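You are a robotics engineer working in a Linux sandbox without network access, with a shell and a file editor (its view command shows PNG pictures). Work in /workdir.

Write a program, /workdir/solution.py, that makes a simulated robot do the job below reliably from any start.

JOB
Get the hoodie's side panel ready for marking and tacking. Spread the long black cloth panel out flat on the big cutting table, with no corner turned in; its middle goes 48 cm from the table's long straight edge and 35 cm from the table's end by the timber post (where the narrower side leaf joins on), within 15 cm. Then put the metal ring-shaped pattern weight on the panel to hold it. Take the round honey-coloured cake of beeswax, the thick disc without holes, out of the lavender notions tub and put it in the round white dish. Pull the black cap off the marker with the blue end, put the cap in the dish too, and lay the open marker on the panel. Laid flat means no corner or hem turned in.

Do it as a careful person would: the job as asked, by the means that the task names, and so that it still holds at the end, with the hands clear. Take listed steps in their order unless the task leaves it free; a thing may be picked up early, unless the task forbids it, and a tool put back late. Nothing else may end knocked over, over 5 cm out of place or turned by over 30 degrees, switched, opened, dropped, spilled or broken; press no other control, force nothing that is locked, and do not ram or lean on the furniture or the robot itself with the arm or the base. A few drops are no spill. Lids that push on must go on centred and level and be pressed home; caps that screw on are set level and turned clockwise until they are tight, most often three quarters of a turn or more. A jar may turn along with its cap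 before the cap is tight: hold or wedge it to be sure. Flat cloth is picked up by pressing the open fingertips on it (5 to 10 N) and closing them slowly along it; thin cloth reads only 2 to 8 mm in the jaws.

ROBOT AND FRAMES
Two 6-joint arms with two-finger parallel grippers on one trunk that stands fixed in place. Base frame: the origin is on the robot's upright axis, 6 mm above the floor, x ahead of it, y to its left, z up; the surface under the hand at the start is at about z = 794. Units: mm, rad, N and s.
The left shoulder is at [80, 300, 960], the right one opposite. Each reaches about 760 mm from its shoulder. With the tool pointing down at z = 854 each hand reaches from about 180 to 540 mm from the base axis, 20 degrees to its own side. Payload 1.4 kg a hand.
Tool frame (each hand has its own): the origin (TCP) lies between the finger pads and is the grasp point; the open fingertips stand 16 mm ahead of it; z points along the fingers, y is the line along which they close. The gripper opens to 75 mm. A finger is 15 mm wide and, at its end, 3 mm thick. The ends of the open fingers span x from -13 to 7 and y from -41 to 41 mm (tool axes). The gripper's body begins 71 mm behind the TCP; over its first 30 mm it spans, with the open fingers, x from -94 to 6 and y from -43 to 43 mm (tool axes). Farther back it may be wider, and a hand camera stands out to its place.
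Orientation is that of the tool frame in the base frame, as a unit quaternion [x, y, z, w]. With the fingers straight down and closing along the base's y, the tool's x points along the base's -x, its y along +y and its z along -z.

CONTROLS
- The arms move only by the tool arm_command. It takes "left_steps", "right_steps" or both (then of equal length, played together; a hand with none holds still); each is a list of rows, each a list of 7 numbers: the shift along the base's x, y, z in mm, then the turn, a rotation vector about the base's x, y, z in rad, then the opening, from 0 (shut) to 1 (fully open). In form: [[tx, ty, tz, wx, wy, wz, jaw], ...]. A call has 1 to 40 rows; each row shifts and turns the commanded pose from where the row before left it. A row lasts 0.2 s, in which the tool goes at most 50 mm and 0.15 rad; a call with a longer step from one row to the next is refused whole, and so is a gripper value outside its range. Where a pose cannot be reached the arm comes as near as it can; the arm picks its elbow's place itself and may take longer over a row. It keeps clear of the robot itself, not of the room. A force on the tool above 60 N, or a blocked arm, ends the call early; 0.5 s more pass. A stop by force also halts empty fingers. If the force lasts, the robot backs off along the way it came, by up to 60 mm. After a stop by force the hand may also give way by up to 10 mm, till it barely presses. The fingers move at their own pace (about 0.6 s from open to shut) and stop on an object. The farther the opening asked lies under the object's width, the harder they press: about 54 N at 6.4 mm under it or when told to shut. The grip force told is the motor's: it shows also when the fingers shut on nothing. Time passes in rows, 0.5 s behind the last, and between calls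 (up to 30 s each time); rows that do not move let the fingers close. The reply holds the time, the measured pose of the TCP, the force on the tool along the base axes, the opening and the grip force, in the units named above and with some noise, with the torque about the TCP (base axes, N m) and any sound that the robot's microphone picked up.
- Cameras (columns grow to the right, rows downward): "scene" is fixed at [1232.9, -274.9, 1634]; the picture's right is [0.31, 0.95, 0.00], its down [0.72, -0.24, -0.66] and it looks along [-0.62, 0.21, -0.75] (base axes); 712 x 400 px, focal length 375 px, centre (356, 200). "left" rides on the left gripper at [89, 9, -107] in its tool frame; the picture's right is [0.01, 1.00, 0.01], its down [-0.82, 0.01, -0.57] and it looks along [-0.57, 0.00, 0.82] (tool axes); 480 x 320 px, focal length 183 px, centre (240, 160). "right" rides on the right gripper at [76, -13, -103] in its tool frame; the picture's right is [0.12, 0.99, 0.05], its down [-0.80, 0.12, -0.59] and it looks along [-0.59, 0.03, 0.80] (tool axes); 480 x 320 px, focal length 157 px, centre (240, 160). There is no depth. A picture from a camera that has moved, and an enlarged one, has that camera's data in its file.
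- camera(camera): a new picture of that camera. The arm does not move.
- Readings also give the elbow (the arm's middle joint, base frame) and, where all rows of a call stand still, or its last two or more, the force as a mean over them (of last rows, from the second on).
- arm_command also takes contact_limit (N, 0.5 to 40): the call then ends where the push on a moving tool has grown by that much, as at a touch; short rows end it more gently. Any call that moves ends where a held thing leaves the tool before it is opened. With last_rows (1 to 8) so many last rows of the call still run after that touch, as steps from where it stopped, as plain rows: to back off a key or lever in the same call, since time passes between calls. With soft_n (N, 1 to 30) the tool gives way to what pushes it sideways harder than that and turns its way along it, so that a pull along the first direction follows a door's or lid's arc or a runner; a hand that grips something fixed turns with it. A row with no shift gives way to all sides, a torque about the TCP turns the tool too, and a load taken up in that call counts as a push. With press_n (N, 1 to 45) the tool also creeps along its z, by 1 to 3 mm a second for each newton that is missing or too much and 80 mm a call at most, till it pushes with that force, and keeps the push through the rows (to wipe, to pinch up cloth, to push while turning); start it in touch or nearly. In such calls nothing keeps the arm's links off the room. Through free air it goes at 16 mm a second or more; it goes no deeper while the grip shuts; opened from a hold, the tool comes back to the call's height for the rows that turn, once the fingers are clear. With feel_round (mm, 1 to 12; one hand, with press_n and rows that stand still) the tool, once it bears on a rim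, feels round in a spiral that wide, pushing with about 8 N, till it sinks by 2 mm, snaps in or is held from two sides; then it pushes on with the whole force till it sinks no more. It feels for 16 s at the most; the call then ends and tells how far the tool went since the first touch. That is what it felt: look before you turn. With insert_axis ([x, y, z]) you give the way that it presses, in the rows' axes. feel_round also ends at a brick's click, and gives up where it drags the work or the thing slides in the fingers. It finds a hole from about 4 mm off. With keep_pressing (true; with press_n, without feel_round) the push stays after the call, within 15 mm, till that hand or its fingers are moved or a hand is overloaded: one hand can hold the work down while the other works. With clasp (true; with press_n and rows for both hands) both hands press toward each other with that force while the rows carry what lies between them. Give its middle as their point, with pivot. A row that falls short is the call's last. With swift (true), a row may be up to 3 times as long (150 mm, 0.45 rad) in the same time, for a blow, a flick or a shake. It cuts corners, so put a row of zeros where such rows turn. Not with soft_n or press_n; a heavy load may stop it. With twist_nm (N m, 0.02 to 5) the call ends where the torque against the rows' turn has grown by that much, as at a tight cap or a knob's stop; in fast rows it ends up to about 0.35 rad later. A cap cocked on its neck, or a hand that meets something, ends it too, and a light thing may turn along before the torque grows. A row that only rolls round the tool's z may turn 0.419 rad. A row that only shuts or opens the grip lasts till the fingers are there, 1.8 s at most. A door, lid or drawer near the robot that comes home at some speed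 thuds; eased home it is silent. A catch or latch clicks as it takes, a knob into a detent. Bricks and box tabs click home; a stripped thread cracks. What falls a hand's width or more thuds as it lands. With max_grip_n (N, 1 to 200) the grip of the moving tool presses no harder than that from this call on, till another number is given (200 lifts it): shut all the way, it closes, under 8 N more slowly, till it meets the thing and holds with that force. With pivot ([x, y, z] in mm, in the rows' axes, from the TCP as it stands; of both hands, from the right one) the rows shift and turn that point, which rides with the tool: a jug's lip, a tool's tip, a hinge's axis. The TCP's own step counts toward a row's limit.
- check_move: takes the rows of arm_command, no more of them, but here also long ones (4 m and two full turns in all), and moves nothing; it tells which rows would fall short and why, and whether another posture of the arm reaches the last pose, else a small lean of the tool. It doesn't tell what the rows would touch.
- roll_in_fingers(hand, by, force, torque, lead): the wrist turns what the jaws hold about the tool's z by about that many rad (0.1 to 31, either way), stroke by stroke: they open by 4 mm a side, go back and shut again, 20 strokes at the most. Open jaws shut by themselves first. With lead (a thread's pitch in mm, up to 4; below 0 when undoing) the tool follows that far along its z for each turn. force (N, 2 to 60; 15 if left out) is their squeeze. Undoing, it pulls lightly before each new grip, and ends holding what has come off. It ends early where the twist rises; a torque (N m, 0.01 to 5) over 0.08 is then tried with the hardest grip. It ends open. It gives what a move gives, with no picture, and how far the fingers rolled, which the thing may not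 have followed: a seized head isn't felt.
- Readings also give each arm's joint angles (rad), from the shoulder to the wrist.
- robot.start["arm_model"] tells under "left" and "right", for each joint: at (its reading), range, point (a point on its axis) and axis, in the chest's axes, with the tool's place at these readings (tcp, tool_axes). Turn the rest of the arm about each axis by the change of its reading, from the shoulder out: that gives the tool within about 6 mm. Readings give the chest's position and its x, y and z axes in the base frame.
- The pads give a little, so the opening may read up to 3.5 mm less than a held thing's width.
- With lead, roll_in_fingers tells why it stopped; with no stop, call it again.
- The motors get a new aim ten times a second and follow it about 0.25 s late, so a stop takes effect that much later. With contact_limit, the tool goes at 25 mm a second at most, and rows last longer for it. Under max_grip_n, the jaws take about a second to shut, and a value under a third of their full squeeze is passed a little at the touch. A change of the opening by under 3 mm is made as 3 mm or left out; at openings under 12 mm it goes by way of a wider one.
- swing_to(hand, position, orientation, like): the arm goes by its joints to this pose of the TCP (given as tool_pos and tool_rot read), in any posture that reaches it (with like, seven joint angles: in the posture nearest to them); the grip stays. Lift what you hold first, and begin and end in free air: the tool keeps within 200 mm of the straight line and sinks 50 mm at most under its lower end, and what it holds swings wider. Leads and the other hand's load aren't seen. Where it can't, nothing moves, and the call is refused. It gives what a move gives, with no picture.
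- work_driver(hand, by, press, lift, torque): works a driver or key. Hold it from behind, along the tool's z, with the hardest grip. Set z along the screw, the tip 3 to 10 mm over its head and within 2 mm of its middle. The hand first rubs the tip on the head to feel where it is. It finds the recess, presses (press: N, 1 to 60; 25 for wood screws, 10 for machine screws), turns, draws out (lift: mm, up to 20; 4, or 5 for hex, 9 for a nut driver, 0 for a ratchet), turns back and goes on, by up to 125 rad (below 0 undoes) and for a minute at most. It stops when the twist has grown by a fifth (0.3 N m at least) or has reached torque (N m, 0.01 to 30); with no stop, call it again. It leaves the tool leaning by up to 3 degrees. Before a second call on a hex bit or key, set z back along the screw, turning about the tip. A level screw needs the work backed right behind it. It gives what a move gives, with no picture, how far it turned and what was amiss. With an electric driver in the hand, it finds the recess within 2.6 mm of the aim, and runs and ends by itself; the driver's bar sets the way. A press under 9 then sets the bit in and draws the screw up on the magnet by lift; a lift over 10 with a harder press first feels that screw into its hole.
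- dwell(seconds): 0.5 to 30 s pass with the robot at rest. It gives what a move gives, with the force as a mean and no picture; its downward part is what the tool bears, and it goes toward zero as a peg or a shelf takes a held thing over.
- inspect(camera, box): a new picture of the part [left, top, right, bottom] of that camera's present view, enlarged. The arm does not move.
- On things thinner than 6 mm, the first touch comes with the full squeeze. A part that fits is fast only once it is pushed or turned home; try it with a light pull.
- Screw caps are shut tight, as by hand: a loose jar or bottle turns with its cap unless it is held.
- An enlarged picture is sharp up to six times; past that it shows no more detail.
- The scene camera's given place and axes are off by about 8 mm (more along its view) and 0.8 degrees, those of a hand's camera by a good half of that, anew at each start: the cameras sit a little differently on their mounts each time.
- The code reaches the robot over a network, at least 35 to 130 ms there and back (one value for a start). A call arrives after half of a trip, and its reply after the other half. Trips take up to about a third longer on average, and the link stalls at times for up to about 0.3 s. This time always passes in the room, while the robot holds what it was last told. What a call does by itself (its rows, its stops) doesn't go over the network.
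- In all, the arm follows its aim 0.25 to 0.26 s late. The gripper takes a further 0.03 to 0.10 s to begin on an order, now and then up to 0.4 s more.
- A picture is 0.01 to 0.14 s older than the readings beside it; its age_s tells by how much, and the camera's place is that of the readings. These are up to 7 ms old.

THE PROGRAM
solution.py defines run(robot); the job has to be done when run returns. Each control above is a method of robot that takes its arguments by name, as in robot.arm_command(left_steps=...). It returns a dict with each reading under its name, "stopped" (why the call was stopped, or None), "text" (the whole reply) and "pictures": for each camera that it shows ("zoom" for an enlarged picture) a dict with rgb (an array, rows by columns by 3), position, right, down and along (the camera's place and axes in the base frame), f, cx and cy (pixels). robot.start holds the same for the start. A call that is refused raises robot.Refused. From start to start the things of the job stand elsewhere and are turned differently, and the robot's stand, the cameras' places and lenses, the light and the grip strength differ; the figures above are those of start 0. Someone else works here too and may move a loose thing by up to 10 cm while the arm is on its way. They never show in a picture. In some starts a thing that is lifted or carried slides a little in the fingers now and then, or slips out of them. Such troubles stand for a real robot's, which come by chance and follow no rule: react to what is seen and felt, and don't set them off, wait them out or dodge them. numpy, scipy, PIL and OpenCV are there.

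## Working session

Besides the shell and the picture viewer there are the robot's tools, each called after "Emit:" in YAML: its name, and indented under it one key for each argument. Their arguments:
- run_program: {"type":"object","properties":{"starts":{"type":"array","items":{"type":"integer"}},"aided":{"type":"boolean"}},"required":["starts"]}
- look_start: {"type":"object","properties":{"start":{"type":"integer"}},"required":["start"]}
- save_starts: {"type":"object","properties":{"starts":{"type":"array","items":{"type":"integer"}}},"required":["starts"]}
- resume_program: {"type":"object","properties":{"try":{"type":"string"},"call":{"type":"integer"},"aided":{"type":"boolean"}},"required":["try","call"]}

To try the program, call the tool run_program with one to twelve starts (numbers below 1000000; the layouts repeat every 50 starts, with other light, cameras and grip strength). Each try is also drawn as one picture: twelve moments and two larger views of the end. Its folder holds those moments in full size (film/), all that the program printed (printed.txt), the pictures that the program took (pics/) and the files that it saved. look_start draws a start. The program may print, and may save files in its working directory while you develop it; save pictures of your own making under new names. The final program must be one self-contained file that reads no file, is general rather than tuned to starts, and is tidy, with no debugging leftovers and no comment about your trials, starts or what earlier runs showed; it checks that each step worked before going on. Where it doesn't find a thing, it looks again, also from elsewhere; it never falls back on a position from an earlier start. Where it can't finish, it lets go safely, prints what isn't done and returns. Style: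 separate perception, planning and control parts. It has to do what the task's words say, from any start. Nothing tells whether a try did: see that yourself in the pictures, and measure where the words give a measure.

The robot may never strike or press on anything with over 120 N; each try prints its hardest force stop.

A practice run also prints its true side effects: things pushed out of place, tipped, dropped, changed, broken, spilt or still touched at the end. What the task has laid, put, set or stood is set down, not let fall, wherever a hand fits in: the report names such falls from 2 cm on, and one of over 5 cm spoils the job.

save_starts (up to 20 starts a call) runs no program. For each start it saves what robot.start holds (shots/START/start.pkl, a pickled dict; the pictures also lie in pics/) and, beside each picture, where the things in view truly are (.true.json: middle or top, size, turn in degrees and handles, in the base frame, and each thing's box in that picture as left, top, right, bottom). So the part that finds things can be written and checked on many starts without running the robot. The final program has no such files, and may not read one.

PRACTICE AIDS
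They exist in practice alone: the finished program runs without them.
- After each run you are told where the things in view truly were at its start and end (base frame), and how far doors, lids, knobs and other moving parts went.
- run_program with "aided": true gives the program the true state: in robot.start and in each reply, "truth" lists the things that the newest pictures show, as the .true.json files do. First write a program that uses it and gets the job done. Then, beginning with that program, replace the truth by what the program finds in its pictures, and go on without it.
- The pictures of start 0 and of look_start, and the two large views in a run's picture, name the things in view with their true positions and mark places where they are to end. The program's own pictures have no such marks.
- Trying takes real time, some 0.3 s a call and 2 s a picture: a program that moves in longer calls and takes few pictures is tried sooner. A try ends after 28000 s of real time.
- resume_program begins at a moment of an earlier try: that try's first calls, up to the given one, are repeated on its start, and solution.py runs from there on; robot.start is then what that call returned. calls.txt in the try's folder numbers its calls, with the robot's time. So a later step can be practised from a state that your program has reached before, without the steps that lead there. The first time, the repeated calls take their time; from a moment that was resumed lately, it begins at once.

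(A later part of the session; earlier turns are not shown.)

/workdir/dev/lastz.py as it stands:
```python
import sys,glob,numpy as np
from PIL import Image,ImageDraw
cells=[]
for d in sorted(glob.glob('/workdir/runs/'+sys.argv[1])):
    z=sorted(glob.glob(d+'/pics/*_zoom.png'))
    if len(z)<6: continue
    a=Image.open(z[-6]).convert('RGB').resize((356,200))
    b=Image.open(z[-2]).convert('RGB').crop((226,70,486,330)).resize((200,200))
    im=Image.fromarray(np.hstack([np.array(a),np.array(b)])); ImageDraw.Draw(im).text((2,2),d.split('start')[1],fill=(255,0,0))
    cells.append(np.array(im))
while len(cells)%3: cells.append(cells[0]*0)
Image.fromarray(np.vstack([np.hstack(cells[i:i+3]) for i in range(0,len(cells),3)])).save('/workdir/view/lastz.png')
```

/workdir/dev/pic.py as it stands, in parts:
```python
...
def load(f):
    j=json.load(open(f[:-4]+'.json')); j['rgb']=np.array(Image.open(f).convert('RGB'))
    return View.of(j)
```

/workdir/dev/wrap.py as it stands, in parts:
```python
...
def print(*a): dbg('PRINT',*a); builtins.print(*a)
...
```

```bash
cd /workdir; python3 dev/sum.py 46 | sed 's/| rim[^|]*//' | cut -c1-300; python3 dev/lastz.py '046*'; grep "put_in_dish<move_wax\|put_in_dish<move_wa" runs/046_start33/trace.txt | cut -c1-165; python3 - <<'E'
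import pickle
for n,name,key in ((33,'sorting dish','move_wax'),(35,'fabric marker','lay_marker'),(413,'fabric marker','lay_marker')):
  L=pickle.load(open(f'runs/046_start{n}/log.pkl','rb')); last=None; on=False; print(n)
  for i,(tag,r) in enumerate(L):
    on|=key in tag
    w=[x for x in r.get('truth') or [] if x['name']==name and 'centre' in x]
    if w and on:
        s=(w[0]['centre'],w[0].get('yaw'),w[0].get('tilt'))
        if s!=last: print(' ',i,tag[:36],s)
        last=s
E
```

```text
12 miss 66/ 111 111 66 69 | calNone 1 | held .94 | pull 14 | dish [13, 19, 12, 19] | None  | heard pop | 174:beeswax22@line/touch_down
23 miss 76/ 120 120 79 76 | calNone 0 | held .84 | pull 14 | dish [7, 21, 12, 21] | None table_end | heard pop | 
24 miss 126/ 157 157 115 115 | calNone 1 | held .84 | pull 28 | dish [9, 21, 14, 21] | None  | heard pop | 
27 miss 63/ 83 83 83 76 | calNone 0 | held .85 | pull 25 | dish [10, 24, 11, 24] | None wax | heard pop | 
30 miss 84/ 114 114 86 82 | calNone 2 | held .97 | pull 14 | dish [6, 24, 9, 24] | None  | heard pop | 203:dish7@open_to/put_in_dish
33 miss 92/ 89 89 89 90 | calNone 0 | held .93 | pull 21 | dish [17, 22, 19, 22] | None wax | heard pop | 125:beeswax25@line/touch_down 126:dish14@line/touch_down 149:cap23@grip/take_with_any
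35 miss 89/ 118 118 89 85 | calNone 0 | held .84 | pull 28 | dish [6, 18, 13, 18] | None wax | heard pop | 205:dish9@open_to/put_in_dish
185 miss 74/ 119 119 76 76 | calNone 1 | held .88 | pull 25 | dish [7, 21, 10, 21] | None wax wax wax wax wax | heard pop | 238:dish13@open_to/put_in_dish
220 miss 85/ 121 121 78 78 | calNone 0 | held .87 | pull 17 | dish [13, 22, 12, 22] | None wax | heard pop | 199:dish7@open_to/put_in_dish
413 miss 70/ 62 62 62 62 | calNone 0 | held .84 | pull 21 | dish [7, 22, 9, 22] | None wax | heard pop | 46:weight40@line/travel 134:dish6@line/touch_down 186:dish6@open_to/put_in_dish
[123] t=174 r n=10 [441.9 -96.6 878.5] lag [-1.8  0.6 -4.4] [-0.5  0.7 -0.3] F [ 3.4  2.1 -0.3] T [-0.6  0.6 -0.7] o 43.0 travel<put_in_dish<move_wax<attempt
[125] t=176 r n=6 [ 460.3 -114.   826.2] lag [0.2 2.2 7. ] [ 0.2 -0.7 -0.4] F [0.2 0.7 3.3] T [-1.   0.6 -0.8] o 43.0 line<move<touch_down<set_down<put_in_dish<move_
[126] t=178 r n=4 [ 472.9 -109.5  821. ] lag [14.8  8.3 25.1] [ 2.  -4.5 -0. ] F [-3.6 -0.4  9.1] T [-0.3  0.8 -0.1] o 43.0 line<move<touch_down<set_down<put_in_dish
[127] t=179 r n=3 [ 472.7 -109.6  820.9] lag [24.8 12.4 30. ] [ 3.  -6.4  0.1] F [1.6 1.9 9.4] T [-1.1  0.5 -0.1] o 43.0 line<sink<touch_down<set_down<put_in_dish<mo
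[128] t=180 r n=3 [ 472.1 -109.5  820.6] lag [34.3 16.7 34.7] [ 3.9 -8.5  0.3] F [0.7 0.6 8. ] T [-0.5 -0.2  0.3] o 43.0 line<sink<touch_down<set_down<put_in_dish<mo
[129] t=181 r n=1 [ 471.7 -108.5  820.9] lag [33.9 17.7 29. ] [ 3.9 -8.5  0.4] F [1.4 0.4 5.2] T [-0.2 -1.2  0.8] o 43.0 line<ease<set_down<put_in_dish<move_wax<atte
[130] t=182 r n=1 [ 470.7 -109.2  821.3] lag [32.9 17.  29.4] [ 3.8 -8.2  0.3] F [2.2 1.1 6.4] T [ 0.2 -1.1  0.2] o 53.0 open_to<set_down<put_in_dish<move_wax<attemp
[131] t=184 r n=7 [ 468.8 -109.9  824.8] lag [-1.9 -0.7 -4.5] [0.  0.3 0. ] F [ 1.   0.1 -1.6] T [ 0.3 -0.5  0.1] o 53.0 lift_off<set_down<put_in_dish<move_wax<attem
[132] t=185 r n=4 [ 468.8 -109.8  863. ] lag [-3.8 -1.3 -7.8] [-0.2  1.  -0.1] F [ 1.8  1.3 -3.1] T [ 0.7 -0.2  0.1] o 53.0 line<move<lift_off<set_down<put_in_dish<m
33
  123 travel<put_in_dish<move_wax<attempt ([435.0, -106.0, 813.0], -76.0, 0)
  125 line<move<touch_down<set_down ([439.0, -107.0, 814.0], -75.0, 2)
  126 line<move<touch_down<set_down ([454.0, -104.0, 817.0], -73.0, 10)
  130 open_to<set_down<put_in_dish<move_wa ([455.0, -108.0, 816.0], -74.0, 8)
  131 lift_off<set_down<put_in_dish<move_w ([454.0, -107.0, 813.0], -73.0, 0)
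  180 line<sink<touch_down<set_down ([455.0, -108.0, 813.0], -74.0, 0)
  182 open_to<set_down<put_in_dish<move_ca ([454.0, -104.0, 813.0], -74.0, 0)
35
  211 travel<put_on_panel<lay_marker<attem ([562.0, -189.0, 854.0], -110.0, 89)
  213 line<move<touch_down<set_down ([559.0, -185.0, 837.0], -111.0, 89)
  214 line<move<touch_down<set_down ([559.0, -184.0, 827.0], -111.0, 89)
  215 line<sink<touch_down<set_down ([560.0, -184.0, 824.0], -111.0, 89)
  216 line<sink<touch_down<set_down ([561.0, -184.0, 819.0], -111.0, 89)
  217 line<sink<touch_down<set_down ([560.0, -184.0, 818.0], -111.0, 89)
  218 line<sink<touch_down<set_down ([562.0, -183.0, 817.0], -110.0, 89)
  219 line<sink<touch_down<set_down ([563.0, -182.0, 817.0], -110.0, 90)
  221 open_to<set_down<put_on_panel<lay_ma ([563.0, -182.0, 815.0], -110.0, 90)
  222 lift_off<set_down<put_on_panel<lay_m ([563.0, -180.0, 815.0], -110.0, 90)
413
  192 travel<put_on_panel<lay_marker<attem ([559.0, -267.0, 839.0], -97.0, 92)
  194 line<move<touch_down<set_down ([560.0, -265.0, 824.0], -97.0, 91)
  195 line<move<touch_down<set_down ([559.0, -263.0, 805.0], -97.0, 90)
  196 line<sink<touch_down<set_down ([562.0, -263.0, 805.0], -97.0, 91)
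  197 line<sink<touch_down<set_down ([562.0, -263.0, 804.0], -97.0, 91)
  198 line<sink<touch_down<set_down ([562.0, -262.0, 804.0], -97.0, 92)
  201 open_to<set_down<put_on_panel<lay_ma ([563.0, -263.0, 804.0], -97.0, 90)
```

View /workdir/view/lastz.png

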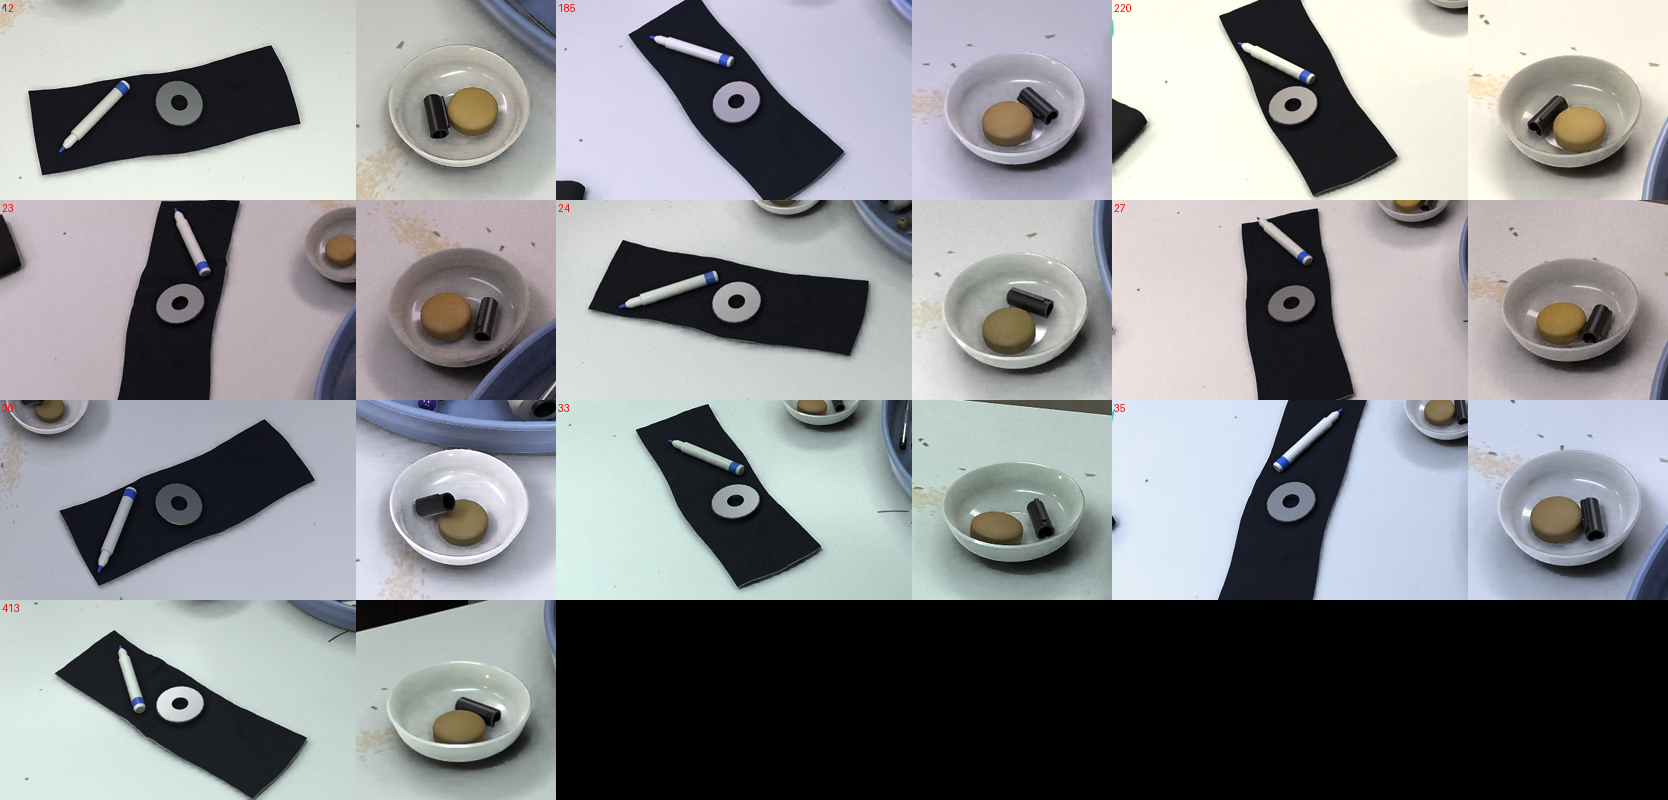

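```bash
cd /workdir; grep "^\[124\]" runs/046_start33/trace.txt | cut -c1-200; sed -n '/^def fit_outlines/,/^def find_in_dish/p' src/30_find.py; for d in runs/04[56]* runs/035*; do grep -A2 "travel<put_in_dish<move_wax" $d/trace.txt | grep -v " t=" | cut -c1-100 | tr '\n' ' '; echo; done
```

```text
[124] rim 0.3225962770844419 [ 14.6 -18.4 -25. ] [6.3 0.9]
def fit_outlines(view, guess, outlines, doubt, lean):
    """Sights a thing near a guess in a close view, by its outlines about that point; or None.

    The hand is some degrees off its readings, so the thing may seem to lean. Many places and
    leans are tried, ever closer to those that put the outlines on sharp edges.
    """
    right, down = np.gradient(cv2.GaussianBlur(np.log(view.rgb + 25), (0, 0), 1), axis=(1, 0))
    field = ((right + 1j * down) ** 2).mean(axis=2)
    field /= abs(field) + ndimage.gaussian_filter(abs(field), 3) + 0.008 ** 2
    field = (field - 0.6 * ndimage.gaussian_filter(field, 6)) * (view.hidden == 0)
    random, best = np.random.default_rng(0), np.zeros((1, 5))
    for spread in (1, 0.2, 0.15, 0.1, 0.05):
        tries = random.choice(best, 20000)
        tries = np.clip(tries + random.uniform(-spread, spread, tries.shape), -1, 1)
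        places, slopes = guess + doubt * tries[:, :3], lean * tries[:, 3:]
        blurred, hits = ndimage.gaussian_filter(field, 0.7 + 2 * spread), []
        for outline in outlines:
            rise = slopes @ outline[:, :2].T
            pixels = view.project(places[:, None] + outline + rise[..., None] * UP)
            along = (np.roll(pixels, 1, axis=1) - np.roll(pixels, -1, axis=1)) @ [1, 1j]
            edges = ndimage.map_coordinates(blurred, [pixels[..., 1], pixels[..., 0]], order=1)
            hits.append(-np.real(edges * np.exp(-2j * np.angle(along))))
        scores = np.hstack(hits).mean(axis=1)
        best = tries[np.argsort(-scores)[:200]]
    winner = scores.argmax()
    dbg('rim', scores.max(), places[winner] - guess, slopes[winner] / DEG)
    if scores[winner] < 0.24:
        return None
    return Sighting(places[winner], up=unit(np.append(-slopes[winner], 1)))


def refined(view, thing, outlines, doubt, lean):
    """A sighting, made more exact by the thing's outlines if the view is a close one."""
    if norm(view.origin - thing.pos) > 300:
        return thing
    return fit_outlines(view, thing.pos, outlines, doubt, lean) or thing


def find_ring(view, z, near=None):
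    """The ring weight. It mirrors the room, so only its shape is used."""
    plan = plan_for(view, z, near)
    field = plan.edge_field() * ~tub_mask(plan)

    def score_at(scale):
        rim = np.maximum(circle_score(plan, field, scale * (RING_RADIUS - 0.3), 1.0), 0)
        hole = np.maximum(circle_score(plan, field, scale * RING_HOLE, 0.8), 0)
        return np.cbrt(rim * rim * hole)

    ring = best_circle(view, plan, score_at, 0.4)
    outlines = [(RING_RADIUS - 0.3) * COMPASS, RING_HOLE * COMPASS[::3]]
    return ring and refined(view, ring, outlines, 10, 9 * DEG)


def find_dish(view, z, near=None):
    """The white dish, by its rim."""
    plan = plan_for(view, z, near, 180.0)
    field = plan.edge_field()
    white = (plan.smooth((plan.rgb.min(axis=2) > 0.4) | ~plan.seen, 30) > 0.6) & ~tub_mask(plan)
    return best_circle(
        view, plan, lambda scale: white * circle_score(plan, field, scale * DISH_RADIUS, 1.3), 0.33)


def fit_dish(view, guess):
    return fit_outlines(view, guess, [DISH_RADIUS * COMPASS], [40, 40, HEIGHT_DOUBT], 7 * DEG)


def find_in_dish(view, dish, mask_of):
[120] rim 0.3053959673323752 [8.9 0.4 9.2] [-0.1 -0.2] 
[166] rim 0.36581654576528067 [ 5.9 -4.3 -3.9] [1.5 0.4] 
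[142] rim 0.41034674763566353 [-9.5 10.7 -2.2] [3.5 1.3] 
[147] rim 0.32875330492669036 [ -4.  -13.1  -5.1] [2.6 1. ] 
[153] rim 0.3337740146593325 [-6.6  9.7 -7.9] [6.2 3.1] 
[145] rim 0.34724564751800396 [ 1.6  4.4 -3.8] [0.7 0.4] 
[124] rim 0.3471223473885621 [ 8.9 -6.2 -0.2] [-0.2  2. ] 
[126] rim 0.34394267228576975 [-5.8 -7.7  0.2] [-1.8  1.3] 
[124] rim 0.36463234503762837 [-2.8 -0.1  0.6] [2.4 0.5] 
[173] rim 0.34874796069141395 [14.3 13.7 -4.7] [1.9 3.9] 
[177] rim 0.33712485002657894 [ 5.3  2.  -2.1] [ 0.2 -0.1] 
[140] rim 0.40522517453610024 [-9.5 11.1 -2.5] [3.3 1.5] 
[146] rim 0.3756842025506532 [ 3.6  3.4 -2.8] [1.3 2.6] 
[140] rim 0.3366515998529061 [ 1.   6.5 -1.5] [0.3 1.3] 
[125] rim 0.32773420726093866 [10.1 16.5  2.6] [1.7 0.2] 
[146] rim 0.38132503161467196 [ 7.5 17.9 -6.5] [2.2 0.1] 
[124] rim 0.3225962770844419 [ 14.6 -18.4 -25. ] [6.3 0.9] 
[145] rim 0.35316751990840284 [ 4.4 -1.8 -1.4] [-1.  -0.3] 
[128] rim 0.3597395735830288 [-3.2 -0.4  1. ] [1.7 0.3] 
[144] rim 0.39532501110854384 [ 3.5  3.7 -2.7] [1.4 2.4] 
[141] rim 0.3062109033449265 [ 1.8  6.6 -1.6] [0.8 1.6] 
[140] rim 0.30331063271538383 [14.9 -5.4 -6.3] [6.9 3.9] 
[171] rim 0.32645900027722413 [-4.1 19.5 -1.2] [4.  4.8] 
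[133] rim 0.3216231556424866 [ 8.2 17.2  2.6] [ 2.4 -0.1] 
[121] rim 0.294782398166606 [-1.5  3.2 -4.5] [5.4 3.1] 
[143] rim 0.3471742806531514 [ 8.2 -4.7 -2.3] [ 0.8 -1.2] 
[145] rim 0.3440982085626165 [ 7.8 13.1 -3.5] [4.9 0.2] 
[152] rim 0.38591734947431505 [ 4.2 -1.3 14.1] [0.1 0.2] 
[127] rim 0.30948249175207054 [ 9.7 13.4  5. ] [ 1.7 -1.1] 
[142] rim 0.3395652431058342 [ 3.6 -3.2 -0.9] [-0.6 -0.8] 
[118] rim 0.3360258684880532 [ 3.3  5.5 12.1] [1.  0.3] 
```

```bash
cd /workdir && grep -n "def fit_dish" -A32 src/30_find.py && grep -n "HEIGHT_DOUBT" src/*.py && grep -n "def fit_outlines" -A60 src/*.py | head -100
```

```text
327:def fit_dish(view, guess):
328-    return fit_outlines(view, guess, [DISH_RADIUS * COMPASS], [40, 40, HEIGHT_DOUBT], 7 * DEG)
329-
330-
331-def find_in_dish(view, dish, mask_of):
332-    """What lies in the dish, by its colour alone: it may lean on the wall or be partly hidden."""
333-    plan = Plan(view, dish - DISH_HEIGHT / 2 * UP, 1.5 * DISH_RADIUS, 1.0)
334-    rim = view.on_plane(view.project(dish + (DISH_RADIUS - 3) * COMPASS), plan.corner[2])
335-    blobs = plan.blobs(plan.morph(mask_of(plan) & plan.fill(rim), cv2.MORPH_OPEN, 3), 130)
336-    return Sighting.of(plan.points[blobs[0]]) if blobs else None
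337-
338-
339-def find_wax(view, z, near=None):
340-    """The beeswax: a plain honey-coloured disc. Its axis points to a bulky neighbour, if any."""
341-    plan = plan_for(view, z, near)
342-    grey = plan.smooth(plan.grey, 0.6)
343-    holes = grey < 0.72 * cv2.morphologyEx(grey, cv2.MORPH_CLOSE, plan.disc(6))
344-    plain = (plan.share(honey_mask(plan), WAX_RADIUS - 5) > 0.8) & (plan.share(holes, 9) < 0.03)
345-    field = plan.edge_field()
346-
347-    def score_at(scale):
348-        return plain * circle_score(plan, field, scale * WAX_TOP_RADIUS, 0.8)
349-
350-    wax = best_circle(view, plan, score_at, 0.4)
351-    if wax:
352-        body = np.vstack([radius * COMPASS - depth * UP for radius, depth in WAX_PROFILE])
353-        hull = cv2.convexHull(view.project(wax.pos + body).astype(np.float32), returnPoints=False)
354-        wax.pos = view.on_plane(view.project(wax.pos), wax.pos[2] - 2)  # its side adds to the disc
355-        wax = refined(view, wax, [body[hull[:, 0]]], [12, 12, 7], 4 * DEG)
356-        around = np.arange(32, 56, 4)[:, None, None] * COMPASS
357-        points = view.on_plane(view.project(wax.pos), z) + around
358-        bulk = plan.morph(plan.seen & (plan.tint(RED, BLUE) > -0.12), cv2.MORPH_OPEN, 10)
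359-        toward = plan.sample(bulk, points).mean(axis=0) @ COMPASS / len(COMPASS)
src/30_find.py:8:HEIGHT_DOUBT = 25.0                       # how far a thing may lie off its expected height
src/30_find.py:252:    steps = int(np.clip(HEIGHT_DOUBT / (view.origin[2] - plan.corner[2]), 0, 0.25) / 0.02) + 1
src/30_find.py:328:    return fit_outlines(view, guess, [DISH_RADIUS * COMPASS], [40, 40, HEIGHT_DOUBT], 7 * DEG)
src/30_find.py:265:def fit_outlines(view, guess, outlines, doubt, lean):
src/30_find.py-266-    """Sights a thing near a guess in a close view, by its outlines about that point; or None.
src/30_find.py-267-
src/30_find.py-268-    The hand is some degrees off its readings, so the thing may seem to lean. Many places and
src/30_find.py-269-    leans are tried, ever closer to those that put the outlines on sharp edges.
src/30_find.py-270-    """
src/30_find.py-271-    right, down = np.gradient(cv2.GaussianBlur(np.log(view.rgb + 25), (0, 0), 1), axis=(1, 0))
src/30_find.py-272-    field = ((right + 1j * down) ** 2).mean(axis=2)
src/30_find.py-273-    field /= abs(field) + ndimage.gaussian_filter(abs(field), 3) + 0.008 ** 2
src/30_find.py-274-    field = (field - 0.6 * ndimage.gaussian_filter(field, 6)) * (view.hidden == 0)
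src/30_find.py-275-    random, best = np.random.default_rng(0), np.zeros((1, 5))
src/30_find.py-276-    for spread in (1, 0.2, 0.15, 0.1, 0.05):
src/30_find.py-277-        tries = random.choice(best, 20000)
src/30_find.py-278-        tries = np.clip(tries + random.uniform(-spread, spread, tries.shape), -1, 1)
src/30_find.py-279-        places, slopes = guess + doubt * tries[:, :3], lean * tries[:, 3:]
src/30_find.py-280-        blurred, hits = ndimage.gaussian_filter(field, 0.7 + 2 * spread), []
src/30_find.py-281-        for outline in outlines:
src/30_find.py-282-            rise = slopes @ outline[:, :2].T
src/30_find.py-283-            pixels = view.project(places[:, None] + outline + rise[..., None] * UP)
src/30_find.py-284-            along = (np.roll(pixels, 1, axis=1) - np.roll(pixels, -1, axis=1)) @ [1, 1j]
src/30_find.py-285-            edges = ndimage.map_coordinates(blurred, [pixels[..., 1], pixels[..., 0]], order=1)
src/30_find.py-286-            hits.append(-np.real(edges * np.exp(-2j * np.angle(along))))
src/30_find.py-287-        scores = np.hstack(hits).mean(axis=1)
src/30_find.py-288-        best = tries[np.argsort(-scores)[:200]]
src/30_find.py-289-    winner = scores.argmax()
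src/30_find.py-290-    dbg('rim', scores.max(), places[winner] - guess, slopes[winner] / DEG)
src/30_find.py-291-    if scores[winner] < 0.24:
src/30_find.py-292-        return None
src/30_find.py-293-    return Sighting(places[winner], up=unit(np.append(-slopes[winner], 1)))
src/30_find.py-294-
src/30_find.py-295-
src/30_find.py-296-def refined(view, thing, outlines, doubt, lean):
src/30_find.py-297-    """A sighting, made more exact by the thing's outlines if the view is a close one."""
src/30_find.py-298-    if norm(view.origin - thing.pos) > 300:
src/30_find.py-299-        return thing
src/30_find.py-300-    return fit_outlines(view, thing.pos, outlines, doubt, lean) or thing
src/30_find.py-301-
src/30_find.py-302-
src/30_find.py-303-def find_ring(view, z, near=None):
src/30_find.py-304-    """The ring weight. It mirrors the room, so only its shape is used."""
src/30_find.py-305-    plan = plan_for(view, z, near)
src/30_find.py-306-    field = plan.edge_field() * ~tub_mask(plan)
src/30_find.py-307-
src/30_find.py-308-    def score_at(scale):
src/30_find.py-309-        rim = np.maximum(circle_score(plan, field, scale * (RING_RADIUS - 0.3), 1.0), 0)
src/30_find.py-310-        hole = np.maximum(circle_score(plan, field, scale * RING_HOLE, 0.8), 0)
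src/30_find.py-311-        return np.cbrt(rim * rim * hole)
src/30_find.py-312-
src/30_find.py-313-    ring = best_circle(view, plan, score_at, 0.4)
src/30_find.py-314-    outlines = [(RING_RADIUS - 0.3) * COMPASS, RING_HOLE * COMPASS[::3]]
src/30_find.py-315-    return ring and refined(view, ring, outlines, 10, 9 * DEG)
src/30_find.py-316-
src/30_find.py-317-
src/30_find.py-318-def find_dish(view, z, near=None):
src/30_find.py-319-    """The white dish, by its rim."""
src/30_find.py-320-    plan = plan_for(view, z, near, 180.0)
src/30_find.py-321-    field = plan.edge_field()
src/30_find.py-322-    white = (plan.smooth((plan.rgb.min(axis=2) > 0.4) | ~plan.seen, 30) > 0.6) & ~tub_mask(plan)
src/30_find.py-323-    return best_circle(
src/30_find.py-324-        view, plan, lambda scale: white * circle_score(plan, field, scale * DISH_RADIUS, 1.3), 0.33)
src/30_find.py-325-
```

```bash
cd /workdir && grep -A2 "travel<put_in_dish<move_cap" runs/04[56]*/trace.txt | grep rim; grep -n "fit_dish" src/*.py; ls runs | tail -30
```

```text
runs/045_start217/trace.txt-[169] rim 0.29887227092895513 [ 3.4 -4.  10.6] [-0.5 -1. ]
runs/045_start218/trace.txt-[220] rim 0.42597627369981267 [  0.7 -26.6  14. ] [ 2.4 -5.1]
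runs/045_start218/trace.txt-[222] rim 0.43120660174738984 [ 5.5 -7.   0.1] [ 2.8 -5.1]
runs/045_start220/trace.txt-[191] rim 0.4372749801937874 [-10.   11.2 -12.2] [-1.8  1.6]
runs/045_start318/trace.txt-[197] rim 0.3034960302776169 [ -8.1 -34.8  13.8] [ 2.3 -5.5]
runs/045_start318/trace.txt-[199] rim 0.38883248811092824 [-3.6 -3.6 -1.9] [ 3.2 -6.9]
runs/045_start331/trace.txt-[208] rim 0.3432052924680433 [ -6.5   9.  -18.5] [-2.8  0.2]
runs/045_start350/trace.txt-[194] rim 0.4144221614853341 [  0.4 -12.2   6.4] [ 2.4 -3.7]
runs/045_start402/trace.txt-[175] rim 0.40855605642479204 [  2.  -12.4   4. ] [-1.1 -2.4]
runs/045_start404/trace.txt-[178] rim 0.370403001797632 [ -4.6 -19.4  12. ] [ 2.3 -0.1]
runs/045_start413/trace.txt-[175] rim 0.40260842338069286 [ -9.  -13.1  -3.9] [-0.3 -0.5]
runs/046_start12/trace.txt-[223] rim 0.3973238109765462 [ 6.9 -9.3 12.1] [ 1.6 -3.4]
runs/046_start185/trace.txt-[230] rim 0.482841108797506 [ 2.8  4.9 -1.3] [-0.2  2.3]
runs/046_start220/trace.txt-[193] rim 0.4513880098921073 [ -8.6   9.7 -15.2] [-2.5  1.4]
runs/046_start23/trace.txt-[196] rim 0.44515668534277014 [-1.2 -1.2 -5.5] [-1.9  0. ]
runs/046_start24/trace.txt-[191] rim 0.37045290504693945 [-6.  -1.8 -2.4] [-2.  -0.5]
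runs/046_start27/trace.txt-[177] rim 0.35034336021049944 [ 8.  10.7 -6.4] [-1.6  0.4]
runs/046_start30/trace.txt-[194] rim 0.4344450043772918 [  3.6  17.9 -10.2] [-3.3 -3.2]
runs/046_start33/trace.txt-[174] rim 0.364816079165142 [ -4.8 -12.5  -0.5] [-0.8  2.3]
runs/046_start35/trace.txt-[197] rim 0.4772057422095757 [ 0.5  2.9 -1.8] [-2.1  1.8]
runs/046_start413/trace.txt-[181] rim 0.4201108352728393 [ -8.9 -13.1  -2.8] [-0.6 -0.5]
src/30_find.py:327:def fit_dish(view, guess):
src/60_job.py:373:            seen = (fit_dish(view, dish.pos) or bench.note(DISH, view, dish.pos)
038_start159
038_start202
038_start212
038_start213
038_start214
038_start215
038_start216
038_start217
038_start218
038_start219
038_start220
045_start217
045_start218
045_start220
045_start318
045_start331
045_start350
045_start402
045_start404
045_start413
046_start12
046_start185
046_start220
046_start23
046_start24
046_start27
046_start30
046_start33
046_start35
046_start413
```

```bash
cd /workdir && sed -n 345,440p src/60_job.py; grep -n -B3 -A12 "rim .*-25" runs/046_start33/trace.txt | cut -c1-220 | head -60
```

```text
                                    obstacles), f"there is no bare spot for the {kind.name}")
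        bench.park(self.rig.other(arm))
        bench.travel(arm, spot.shifted(35 * UP))
        self.set_down(arm, spot)
        bench.park(arm)

    def put_on_panel(self, arm, plan_spot):
        """Sets what a hand holds down on the panel, following the panel if that is moved."""
        bench = self.bench
        for _ in range(3):
            middle = at_height(bench.panel.middle, bench.table_z + 2)
            panel = bench.panel.moved(middle, bench.panel.yaw)
            spot = need(plan_spot(panel), f"the panel has no spot for the {arm.load.kind.name}")
            bench.travel(arm, spot.shifted(35 * UP))
            now = match_panel(self.rig.scene_view(), panel)
            if not now or norm(now.middle - panel.middle) < 12:
                break
            bench.panel = now
        self.set_down(arm, spot)

    def put_in_dish(self, arm, plan_spot, late):
        """Sets what a hand holds down in the dish, as the hand's own camera sees the dish."""
        bench = self.bench
        for _ in range(4):
            dish = bench.recall(DISH)
            spot = need(plan_spot(dish), f"the {arm.name} hand cannot reach into the dish")
            bench.travel(arm, spot.shifted(65 * UP), arm.load.kind)
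            view = self.rig.hand_view(arm)
            seen = (fit_dish(view, dish.pos) or bench.note(DISH, view, dish.pos)
                    or bench.locate(DISH))
            bench.things[DISH] = seen
            if norm(flat(seen.pos - dish.pos)) < 25:
                self.set_down(arm, spot.shifted(seen.pos - dish.pos), late)
                return
        raise Trouble("the dish was not seen twice in the same place")


class Job:
    """The steps of the job. Each one starts from the state of things and can be tried again."""

    def __init__(self, robot):
        self.rig = Rig(robot)
        self.left, self.right = self.rig.arms
        self.bench = Bench(self.rig)
        self.handler = Handler(self.rig, self.bench)
        self.goal = self.spread = None
        self.uncapped = False

    def steps(self):
        """Each step's name, what does it, and what tells that it is done."""
        return (("spreading the panel", self.spread_panel, self.panel_is_spread),
                ("weighting the panel", self.weight_panel, lambda: self.is_on_panel(RING)),
                ("putting the beeswax in the dish", self.move_wax,
                 lambda: self.is_in_dish(WAX, honey_mask)),
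                ("pulling the cap off", self.pull_cap, lambda: self.uncapped),
                ("putting the cap in the dish", self.move_cap,
                 lambda: self.is_in_dish(CAP, cap_mask)),
                ("laying the marker on the panel", self.lay_marker,
                 lambda: self.is_on_panel(MARKER)))

    def get_ready(self):
        bench = self.bench
        for arm in self.rig.arms:
            arm.jaw = MAX_OPENING
            arm.line(arm.aim.raised_to(960))
        bench.see_furniture()
        bench.see_table_end()
        bench.see_panel()
        for arm in self.rig.arms:
            bench.calibrate(arm, bench.edge.goal(bench.end))
        bench.end += bench.align_scene_camera()
        bench.see_furniture()
        self.spread, self.goal = bench.see_panel(), bench.edge.goal(bench.end)

    # ---- Checks

    def panel_miss(self):
        return norm(flat(self.bench.panel.middle - self.goal))

    def things_within(self, outlines):
        """The kinds of things that were last seen within any of these outlines, or touching."""
        areas = [Obstacle(outline) for outline in outlines]
        return [kind for kind, thing in self.bench.things.items()
                if kind is not DISH and room_beside(kind.spine(thing), areas) < kind.radius + 3]

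    def panel_is_flat(self):
        """Whether its hem reaches as far as it should; things that lie on it may hide a corner."""
        panel = self.bench.panel
        slack = 30 if self.things_within([panel.outline]) else 8
        dbg('flat', panel.shortfall(self.spread).max(), panel.area / self.spread.area, 'miss', self.panel_miss(), 'goal', self.goal)
        return panel.shortfall(self.spread).max() < slack and panel.area > 0.85 * self.spread.area

    def panel_is_spread(self):
        self.bench.see_panel()
        return self.panel_is_flat() and self.panel_miss() < GOAL_TOLERANCE - 8

129-[121] t=170 r n=3 [472.8  52.  855.2] lag [ 0.5 -0.3 -6.7] [-0.2  0.5  0. ] F [ 6.1  5.4 -1. ] T [ 0.3 -0.3  0.2] o 43.0 line<move<take<take_with_any<fetch<move_wax<attemp
130-[122] t=171 r n=3 [459.4  42.7 876.6] lag [-0.9 -1.9 -9. ] [-0.5  0.7 -0.1] F [ 4.3  3.4 -2.2] T [ 1.  -0.5  0.5] o 43.0 line<move<take<take_with_any<fetch<move_wax<attemp
131-[123] t=174 r n=10 [441.9 -96.6 878.5] lag [-1.8  0.6 -4.4] [-0.5  0.7 -0.3] F [ 3.4  2.1 -0.3] T [-0.6  0.6 -0.7] o 43.0 travel<put_in_dish<move_wax<attempt
132:[124] rim 0.3225962770844419 [ 14.6 -18.4 -25. ] [6.3 0.9]
133-[125] t=176 r n=6 [ 460.3 -114.   826.2] lag [0.2 2.2 7. ] [ 0.2 -0.7 -0.4] F [0.2 0.7 3.3] T [-1.   0.6 -0.8] o 43.0 line<move<touch_down<set_down<put_in_dish<move_wax
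134-[126] t=178 r n=4 [ 472.9 -109.5  821. ] lag [14.8  8.3 25.1] [ 2.  -4.5 -0. ] F [-3.6 -0.4  9.1] T [-0.3  0.8 -0.1] o 43.0 line<move<touch_down<set_down<put_in_dish<move_wax
135-[127] t=179 r n=3 [ 472.7 -109.6  820.9] lag [24.8 12.4 30. ] [ 3.  -6.4  0.1] F [1.6 1.9 9.4] T [-1.1  0.5 -0.1] o 43.0 line<sink<touch_down<set_down<put_in_dish<move_wax
136-[128] t=180 r n=3 [ 472.1 -109.5  820.6] lag [34.3 16.7 34.7] [ 3.9 -8.5  0.3] F [0.7 0.6 8. ] T [-0.5 -0.2  0.3] o 43.0 line<sink<touch_down<set_down<put_in_dish<move_wax
137-[129] t=181 r n=1 [ 471.7 -108.5  820.9] lag [33.9 17.7 29. ] [ 3.9 -8.5  0.4] F [1.4 0.4 5.2] T [-0.2 -1.2  0.8] o 43.0 line<ease<set_down<put_in_dish<move_wax<attempt
138-[130] t=182 r n=1 [ 470.7 -109.2  821.3] lag [32.9 17.  29.4] [ 3.8 -8.2  0.3] F [2.2 1.1 6.4] T [ 0.2 -1.1  0.2] o 53.0 open_to<set_down<put_in_dish<move_wax<attempt
139-[131] t=184 r n=7 [ 468.8 -109.9  824.8] lag [-1.9 -0.7 -4.5] [0.  0.3 0. ] F [ 1.   0.1 -1.6] T [ 0.3 -0.5  0.1] o 53.0 lift_off<set_down<put_in_dish<move_wax<attempt
140-[132] t=185 r n=4 [ 468.8 -109.8  863. ] lag [-3.8 -1.3 -7.8] [-0.2  1.  -0.1] F [ 1.8  1.3 -3.1] T [ 0.7 -0.2  0.1] o 53.0 line<move<lift_off<set_down<put_in_dish<move_wax<a
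141-[133] t=190 r n=22 [ 167.5 -599.9  993.9] lag [-2.5  0.1 -6.1] [ 0.4  0.4 -0.5] F [ 0.4 -0.2 -2.1] T [-0.2  0.6 -0.3] o 53.0 travel<park<is_laid<is_in_dish<attempt
142-[134] find_dish Sighting(pos=array([462.1, -92.7, 829.2]), axis=None, up=None)
143-[135] find_dish Sighting(pos=array([462.1, -92.7, 829.2]), axis=None, up=None)
144-[135] in dish beeswax [ 16.5  -4.  -18. ]
```

```bash
cd /workdir && ls dev; ls runs/046_start33/pics | head -80; sed -n 120,128p runs/046_start33/calls.txt | cut -c1-200; grep -n "class View" -A50 src/20_view.py | head -90; grep -n "def hand_view" -A22 src/50_control.py
```

```text
beads.py
beads2.py
beads3.py
calls.py
capdrop.py
cmp.py
data.py
e1.py
e2.py
e3.py
e4.py
e5.py
ed.py
ends.py
explib.py
inhand.py
kin.py
lastz.py
lint.py
lp.py
mk.py
mont.py
none.py
o.png
pan.py
pic.py
pics.py
resume.py
rival.py
s_meet.py
s_meet2.py
s_meet3.py
s_meet4.py
s_meet5.py
s_meet6.py
sol.py
sol_old.py
sol_t.py
sum.py
t_183.py
t_30.py
t_cmp.py
t_det.py
t_dish.py
t_flat.py
t_held.py
t_held2.py
t_in.py
t_margin.py
t_panel.py
t_pc.py
t_place.py
t_plan.py
t_pull.py
t_ring.py
t_see.py
t_shot.py
t_tab.py
t_tip.py
t_tub.py
t_tub2.py
t_tub3.py
t_tub4.py
t_wax.py
t_wz.py
t_wz2.py
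t_x.py
tr.sh
tt.py
util.py
v1.py
v2.py
v3.py
wide.py
wrap.py
x1.py
x_buck.py
x_pull1.py
x_self.py
x_slip.py
x_wax.py
000_left.json
000_left.png
000_right.json
000_right.png
000_scene.json
000_scene.png
006_scene.json
006_scene.png
007_scene.json
007_scene.png
008_scene.json
008_scene.png
009_scene.json
009_scene.png
011_left.json
011_left.png
015_right.json
015_right.png
018_right.json
018_right.png
019_scene.json
019_scene.png
021_scene.json
021_scene.png
022_scene.json
022_scene.png
023_scene.json
023_scene.png
024_scene.json
024_scene.png
025_zoom.json
025_zoom.png
026_zoom.json
026_zoom.png
027_zoom.json
027_zoom.png
028_scene.json
028_scene.png
031_scene.json
031_scene.png
049_scene.json
049_scene.png
050_scene.json
050_scene.png
051_zoom.json
051_zoom.png
054_right.json
054_right.png
056_right.json
056_right.png
058_right.json
058_right.png
073_scene.json
073_scene.png
089_zoom.json
089_zoom.png
090_scene.json
090_scene.png
091_zoom.json
091_zoom.png
093_left.json
093_left.png
098_right.json
098_right.png
100_right.json
100_right.png
120_right.json
120_right.png
122_right.json
122_right.png
145_right.json
145_right.png
156_zoom.json
156_zoom.png
157_zoom.json
157_zoom.png
158_zoom.json
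158_zoom.png
161_right.json
161_right.png
120 168.7 s arm_command
121 169.9 s arm_command
122 171.1 s arm_command
123 173.6 s arm_command
124 173.7 s camera
125 176.2 s arm_command
126 177.5 s arm_command
127 178.7 s arm_command
128 179.8 s arm_command
7:class View:
8-    """A picture with its camera; `hidden` marks the pixels that the robot itself covers."""
9-    rgb: np.ndarray
10-    origin: np.ndarray
11-    axes: np.ndarray                      # columns: right, down, along
12-    focal: float
13-    centre: np.ndarray
14-    hidden: np.ndarray
15-
16-    @classmethod
17-    def of(cls, picture):
18-        rgb = np.asarray(picture["rgb"], np.float32)
19-        axes = np.column_stack([picture[key] for key in ("right", "down", "along")])
20-        return cls(rgb, np.array(picture["position"], float), axes, picture["f"],
21-                   np.array([picture["cx"], picture["cy"]]) - 0.5,
22-                   np.zeros(rgb.shape[:2], np.uint8))
23-
24-    def moved(self, pivot, rotation, shift):
25-        """The same picture, with its camera turned about a pivot and shifted."""
26-        return replace(self, origin=pivot + rotation @ (self.origin - pivot) + shift,
27-                       axes=rotation @ self.axes)
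28-
29-    def depth(self, points):
30-        return (points - self.origin) @ self.axes[:, 2]
31-
32-    def project(self, points):
33-        local = (points - self.origin) @ self.axes
34-        return self.centre + self.focal * local[..., :2] / np.maximum(local[..., 2:], 1.0)
35-
36-    def on_plane(self, pixels, z):
37-        """Where the rays through these pixels meet the horizontal plane at a lower height z."""
38-        rays = (pixels - self.centre) / self.focal @ self.axes[:, :2].T + self.axes[:, 2]
39-        return self.origin + rays * (z - self.origin[2]) / np.minimum(rays[..., 2:], -1e-3)
40-
41-    def hide(self, parts, margin):
42-        """Marks convex parts as covering the picture, with a margin in mm around them."""
43-        for part in parts:
44-            ahead = part[self.depth(part) > 8]
45-            if len(ahead) >= 3:
46-                outline = cv2.convexHull(self.project(ahead).astype(np.int32))
47-                pad = margin * self.focal / self.depth(ahead).max()
48-                cv2.fillConvexPoly(self.hidden, outline, 1)
49-                cv2.polylines(self.hidden, [outline], True, 1, int(min(2 * pad + 1, 200)))
50-
51-
52-class Plan:
53-    """A view redrawn from straight above; it is true to scale for things at its height.
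54-
55-    Rows run along the heading `yaw`, columns to the left of it. Colours are relative to the
56-    table's white.
57-    """
231:    def hand_view(self, arm, mask_other=True):
232-        view = View.of(self.robot.camera(camera=arm.name)["pictures"][arm.name])
233-        if arm.camera_shift is not None:
234-            view.origin += arm.pose.rot @ arm.camera_shift
235-        return self.mask_arms(view, self.arms if mask_other else [arm], arm)
236-
237-    def scene_view(self, near=None, half_size=0.0):
238-        """The scene camera's view, or the part of it around a place, enlarged."""
239-        if near is None:
240-            picture = self.robot.camera(camera="scene")["pictures"]["scene"]
241-        else:
242-            camera, near = self.scene_camera, near - self.scene_shift
243-            size = np.array(camera.hidden.shape[::-1])
244-            half = np.array([1.2, 1.0]) * half_size * camera.focal / camera.depth(near)
245-            middle = np.clip(camera.project(near), half, size - half)
246-            frame = np.concatenate([middle - half, middle + half]).astype(int).tolist()
247-            picture = self.robot.inspect(camera="scene", box=frame)["pictures"]["zoom"]
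248-        view = View.of(picture)
249-        view.origin += self.scene_shift
250-        return self.mask_arms(view, self.arms)
```

```bash
cd /workdir && grep -n "find_dish\|find_wax" runs/046_start33/trace.txt | cut -c1-200 | head -20; grep -n "camera_shift\|calib" runs/046_start33/trace.txt | cut -c1-200 | head; cat dev/t_dish.py | head -40
```

```text
21:[23] find_dish Sighting(pos=array([444.8, -91.2, 830. ]), axis=None, up=None)
82:[78] find_wax None
84:[80] find_wax Sighting(pos=array([476.4,  50.8, 811.2]), axis=array([0.9, 0.5, 0. ]), up=None)
88:[83] find_wax Sighting(pos=array([480.3,  52.5, 813.7]), axis=array([0.8, 0.6, 0. ]), up=array([0.1, 0. , 1. ]))
91:[85] find_wax Sighting(pos=array([483.5,  51.4, 812.4]), axis=array([0.8, 0.6, 0. ]), up=array([0., 0., 1.]))
109:[102] find_wax Sighting(pos=array([482.5,  55.1, 813.7]), axis=array([0.8, 0.6, 0. ]), up=array([0., 0., 1.]))
112:[104] find_wax Sighting(pos=array([483.4,  57.4, 812.4]), axis=array([0.9, 0.5, 0. ]), up=array([0., 0., 1.]))
142:[134] find_dish Sighting(pos=array([462.1, -92.7, 829.2]), axis=None, up=None)
143:[135] find_dish Sighting(pos=array([462.1, -92.7, 829.2]), axis=None, up=None)
194:[186] find_dish Sighting(pos=array([461.6, -89. , 829.6]), axis=None, up=None)
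195:[187] find_dish Sighting(pos=array([461.8, -89.1, 829.6]), axis=None, up=None)
217:[205] find_dish Sighting(pos=array([461.9, -89.1, 829.6]), axis=None, up=None)
218:[206] find_dish Sighting(pos=array([461.8, -89. , 829.6]), axis=None, up=None)
220:[207] find_dish Sighting(pos=array([461.9, -89.1, 829.6]), axis=None, up=None)
221:[208] find_dish Sighting(pos=array([461.8, -89. , 829.6]), axis=None, up=None)
8:[9] t=14 l n=18 [449.7  43.6 956.3] lag [-3.2  1.5  2.3] [ 0.1  0.3 -0.4] F [-2.8  1.8 -0.2] T [ 0.3  1.  -0.4] o 75.0 travel<calibrate<get_ready<attempt
9:[10] find_camera_shift [-5.9 -2.6 -3.1]
10:[11] t=18 l n=18 [250.4 481.2 999.4] lag [ 0.4  1.2 -0.6] [0.1 0.3 0.2] F [-0.9 -0.7 -1.5] T [ 0.7 -0.2 -0.2] o 75.0 travel<park<calibrate<get_ready<attempt
11:[12] t=23 r n=19 [ 515.6 -192.6  956. ] lag [-1.7 -1.1  2. ] [ 0.3 -0.   0.2] F [-3.7 -0.8 -0.6] T [0.3 0.1 0.8] o 75.0 travel<calibrate<get_ready<attempt
12:[13] find_camera_shift [-4.3  0.4  3.6]
from calls import *
import time
def fit_rim(view, guess,seed=0):
    image = cv2.GaussianBlur(np.log(view.rgb + 25), (0, 0), 1.0)
    right, down = np.gradient(image, axis=(1, 0))
    field = ((right + 1j * down) ** 2).mean(axis=2)
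    field /= abs(field) + ndimage.gaussian_filter(abs(field), 3) + FLOOR ** 2
    field = (field - K*ndimage.gaussian_filter(field, 6)) * (view.hidden == 0)
    random = np.random.default_rng(seed)
    spread = np.array([40, 40, 24, 7 * DEG, 7 * DEG])
    best = np.zeros((1, 5))
    for part in (1,0.2,0.15,0.1,0.05):
        n=20000
        tries = np.clip(random.choice(best, n) + part * spread * random.uniform(-1,1,(n, 5)),-spread,spread)
        rim = guess + tries[:, None, :3] + DISH_RADIUS * (COMPASS + (tries[:, 3:] @ COMPASS[:, :2].T)[..., None] * UP)
        pixels = view.project(rim)
        along = (np.roll(pixels, 1, axis=1) - np.roll(pixels, -1, axis=1)) @ [1, 1j]
        blurred = ndimage.gaussian_filter(field, 0.7+2 * part)
        found = ndimage.map_coordinates(blurred, np.moveaxis(pixels[..., ::-1], -1, 0), order=1)
        scores = -np.real(found * np.conj(along / abs(along)) ** 2).mean(axis=1) * (1-0.02*((tries/spread)**2).sum(axis=1))
        best = tries[np.argsort(-scores)[:200]]
    return best[0], scores.max(), pixels[scores.argmax()]
FLOOR=float(sys.argv[2]);K=float(sys.argv[3])
ims=[];ls=[]
for l,v,a,T,e in calls(sys.argv[1],'find_dish','hand_view'):
    z,near=a; t=time.time(); g=at_height(near,z); p,s,px=fit_rim(v,g); t=time.time()-t
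    o=[]
    for k,d in enumerate(([20,0,0],[-10,18,8],[-10,-18,-8],[0,90,0])):
        q,s2,_=fit_rim(v,g+d,k+1); o+=[round(norm(q[:3]+d-p[:3])),round(s2*100)]
    print(l,round(v.origin[2]-z),p[:3],p[3:]/DEG,round(s,2),round(t,1),o)
    im=v.rgb.copy()
    for q in px.round().astype(int): cv2.circle(im,tuple(q),0,(255,0,0),-1)
    c=px.mean(0).astype(int); im=np.pad(im,((100,100),(100,100),(0,0)))[c[1]+20:c[1]+180,c[0]:c[0]+200]
    ims+= [im]; ls+=[l]
show(ims[:16],ls,4,w=320)
```

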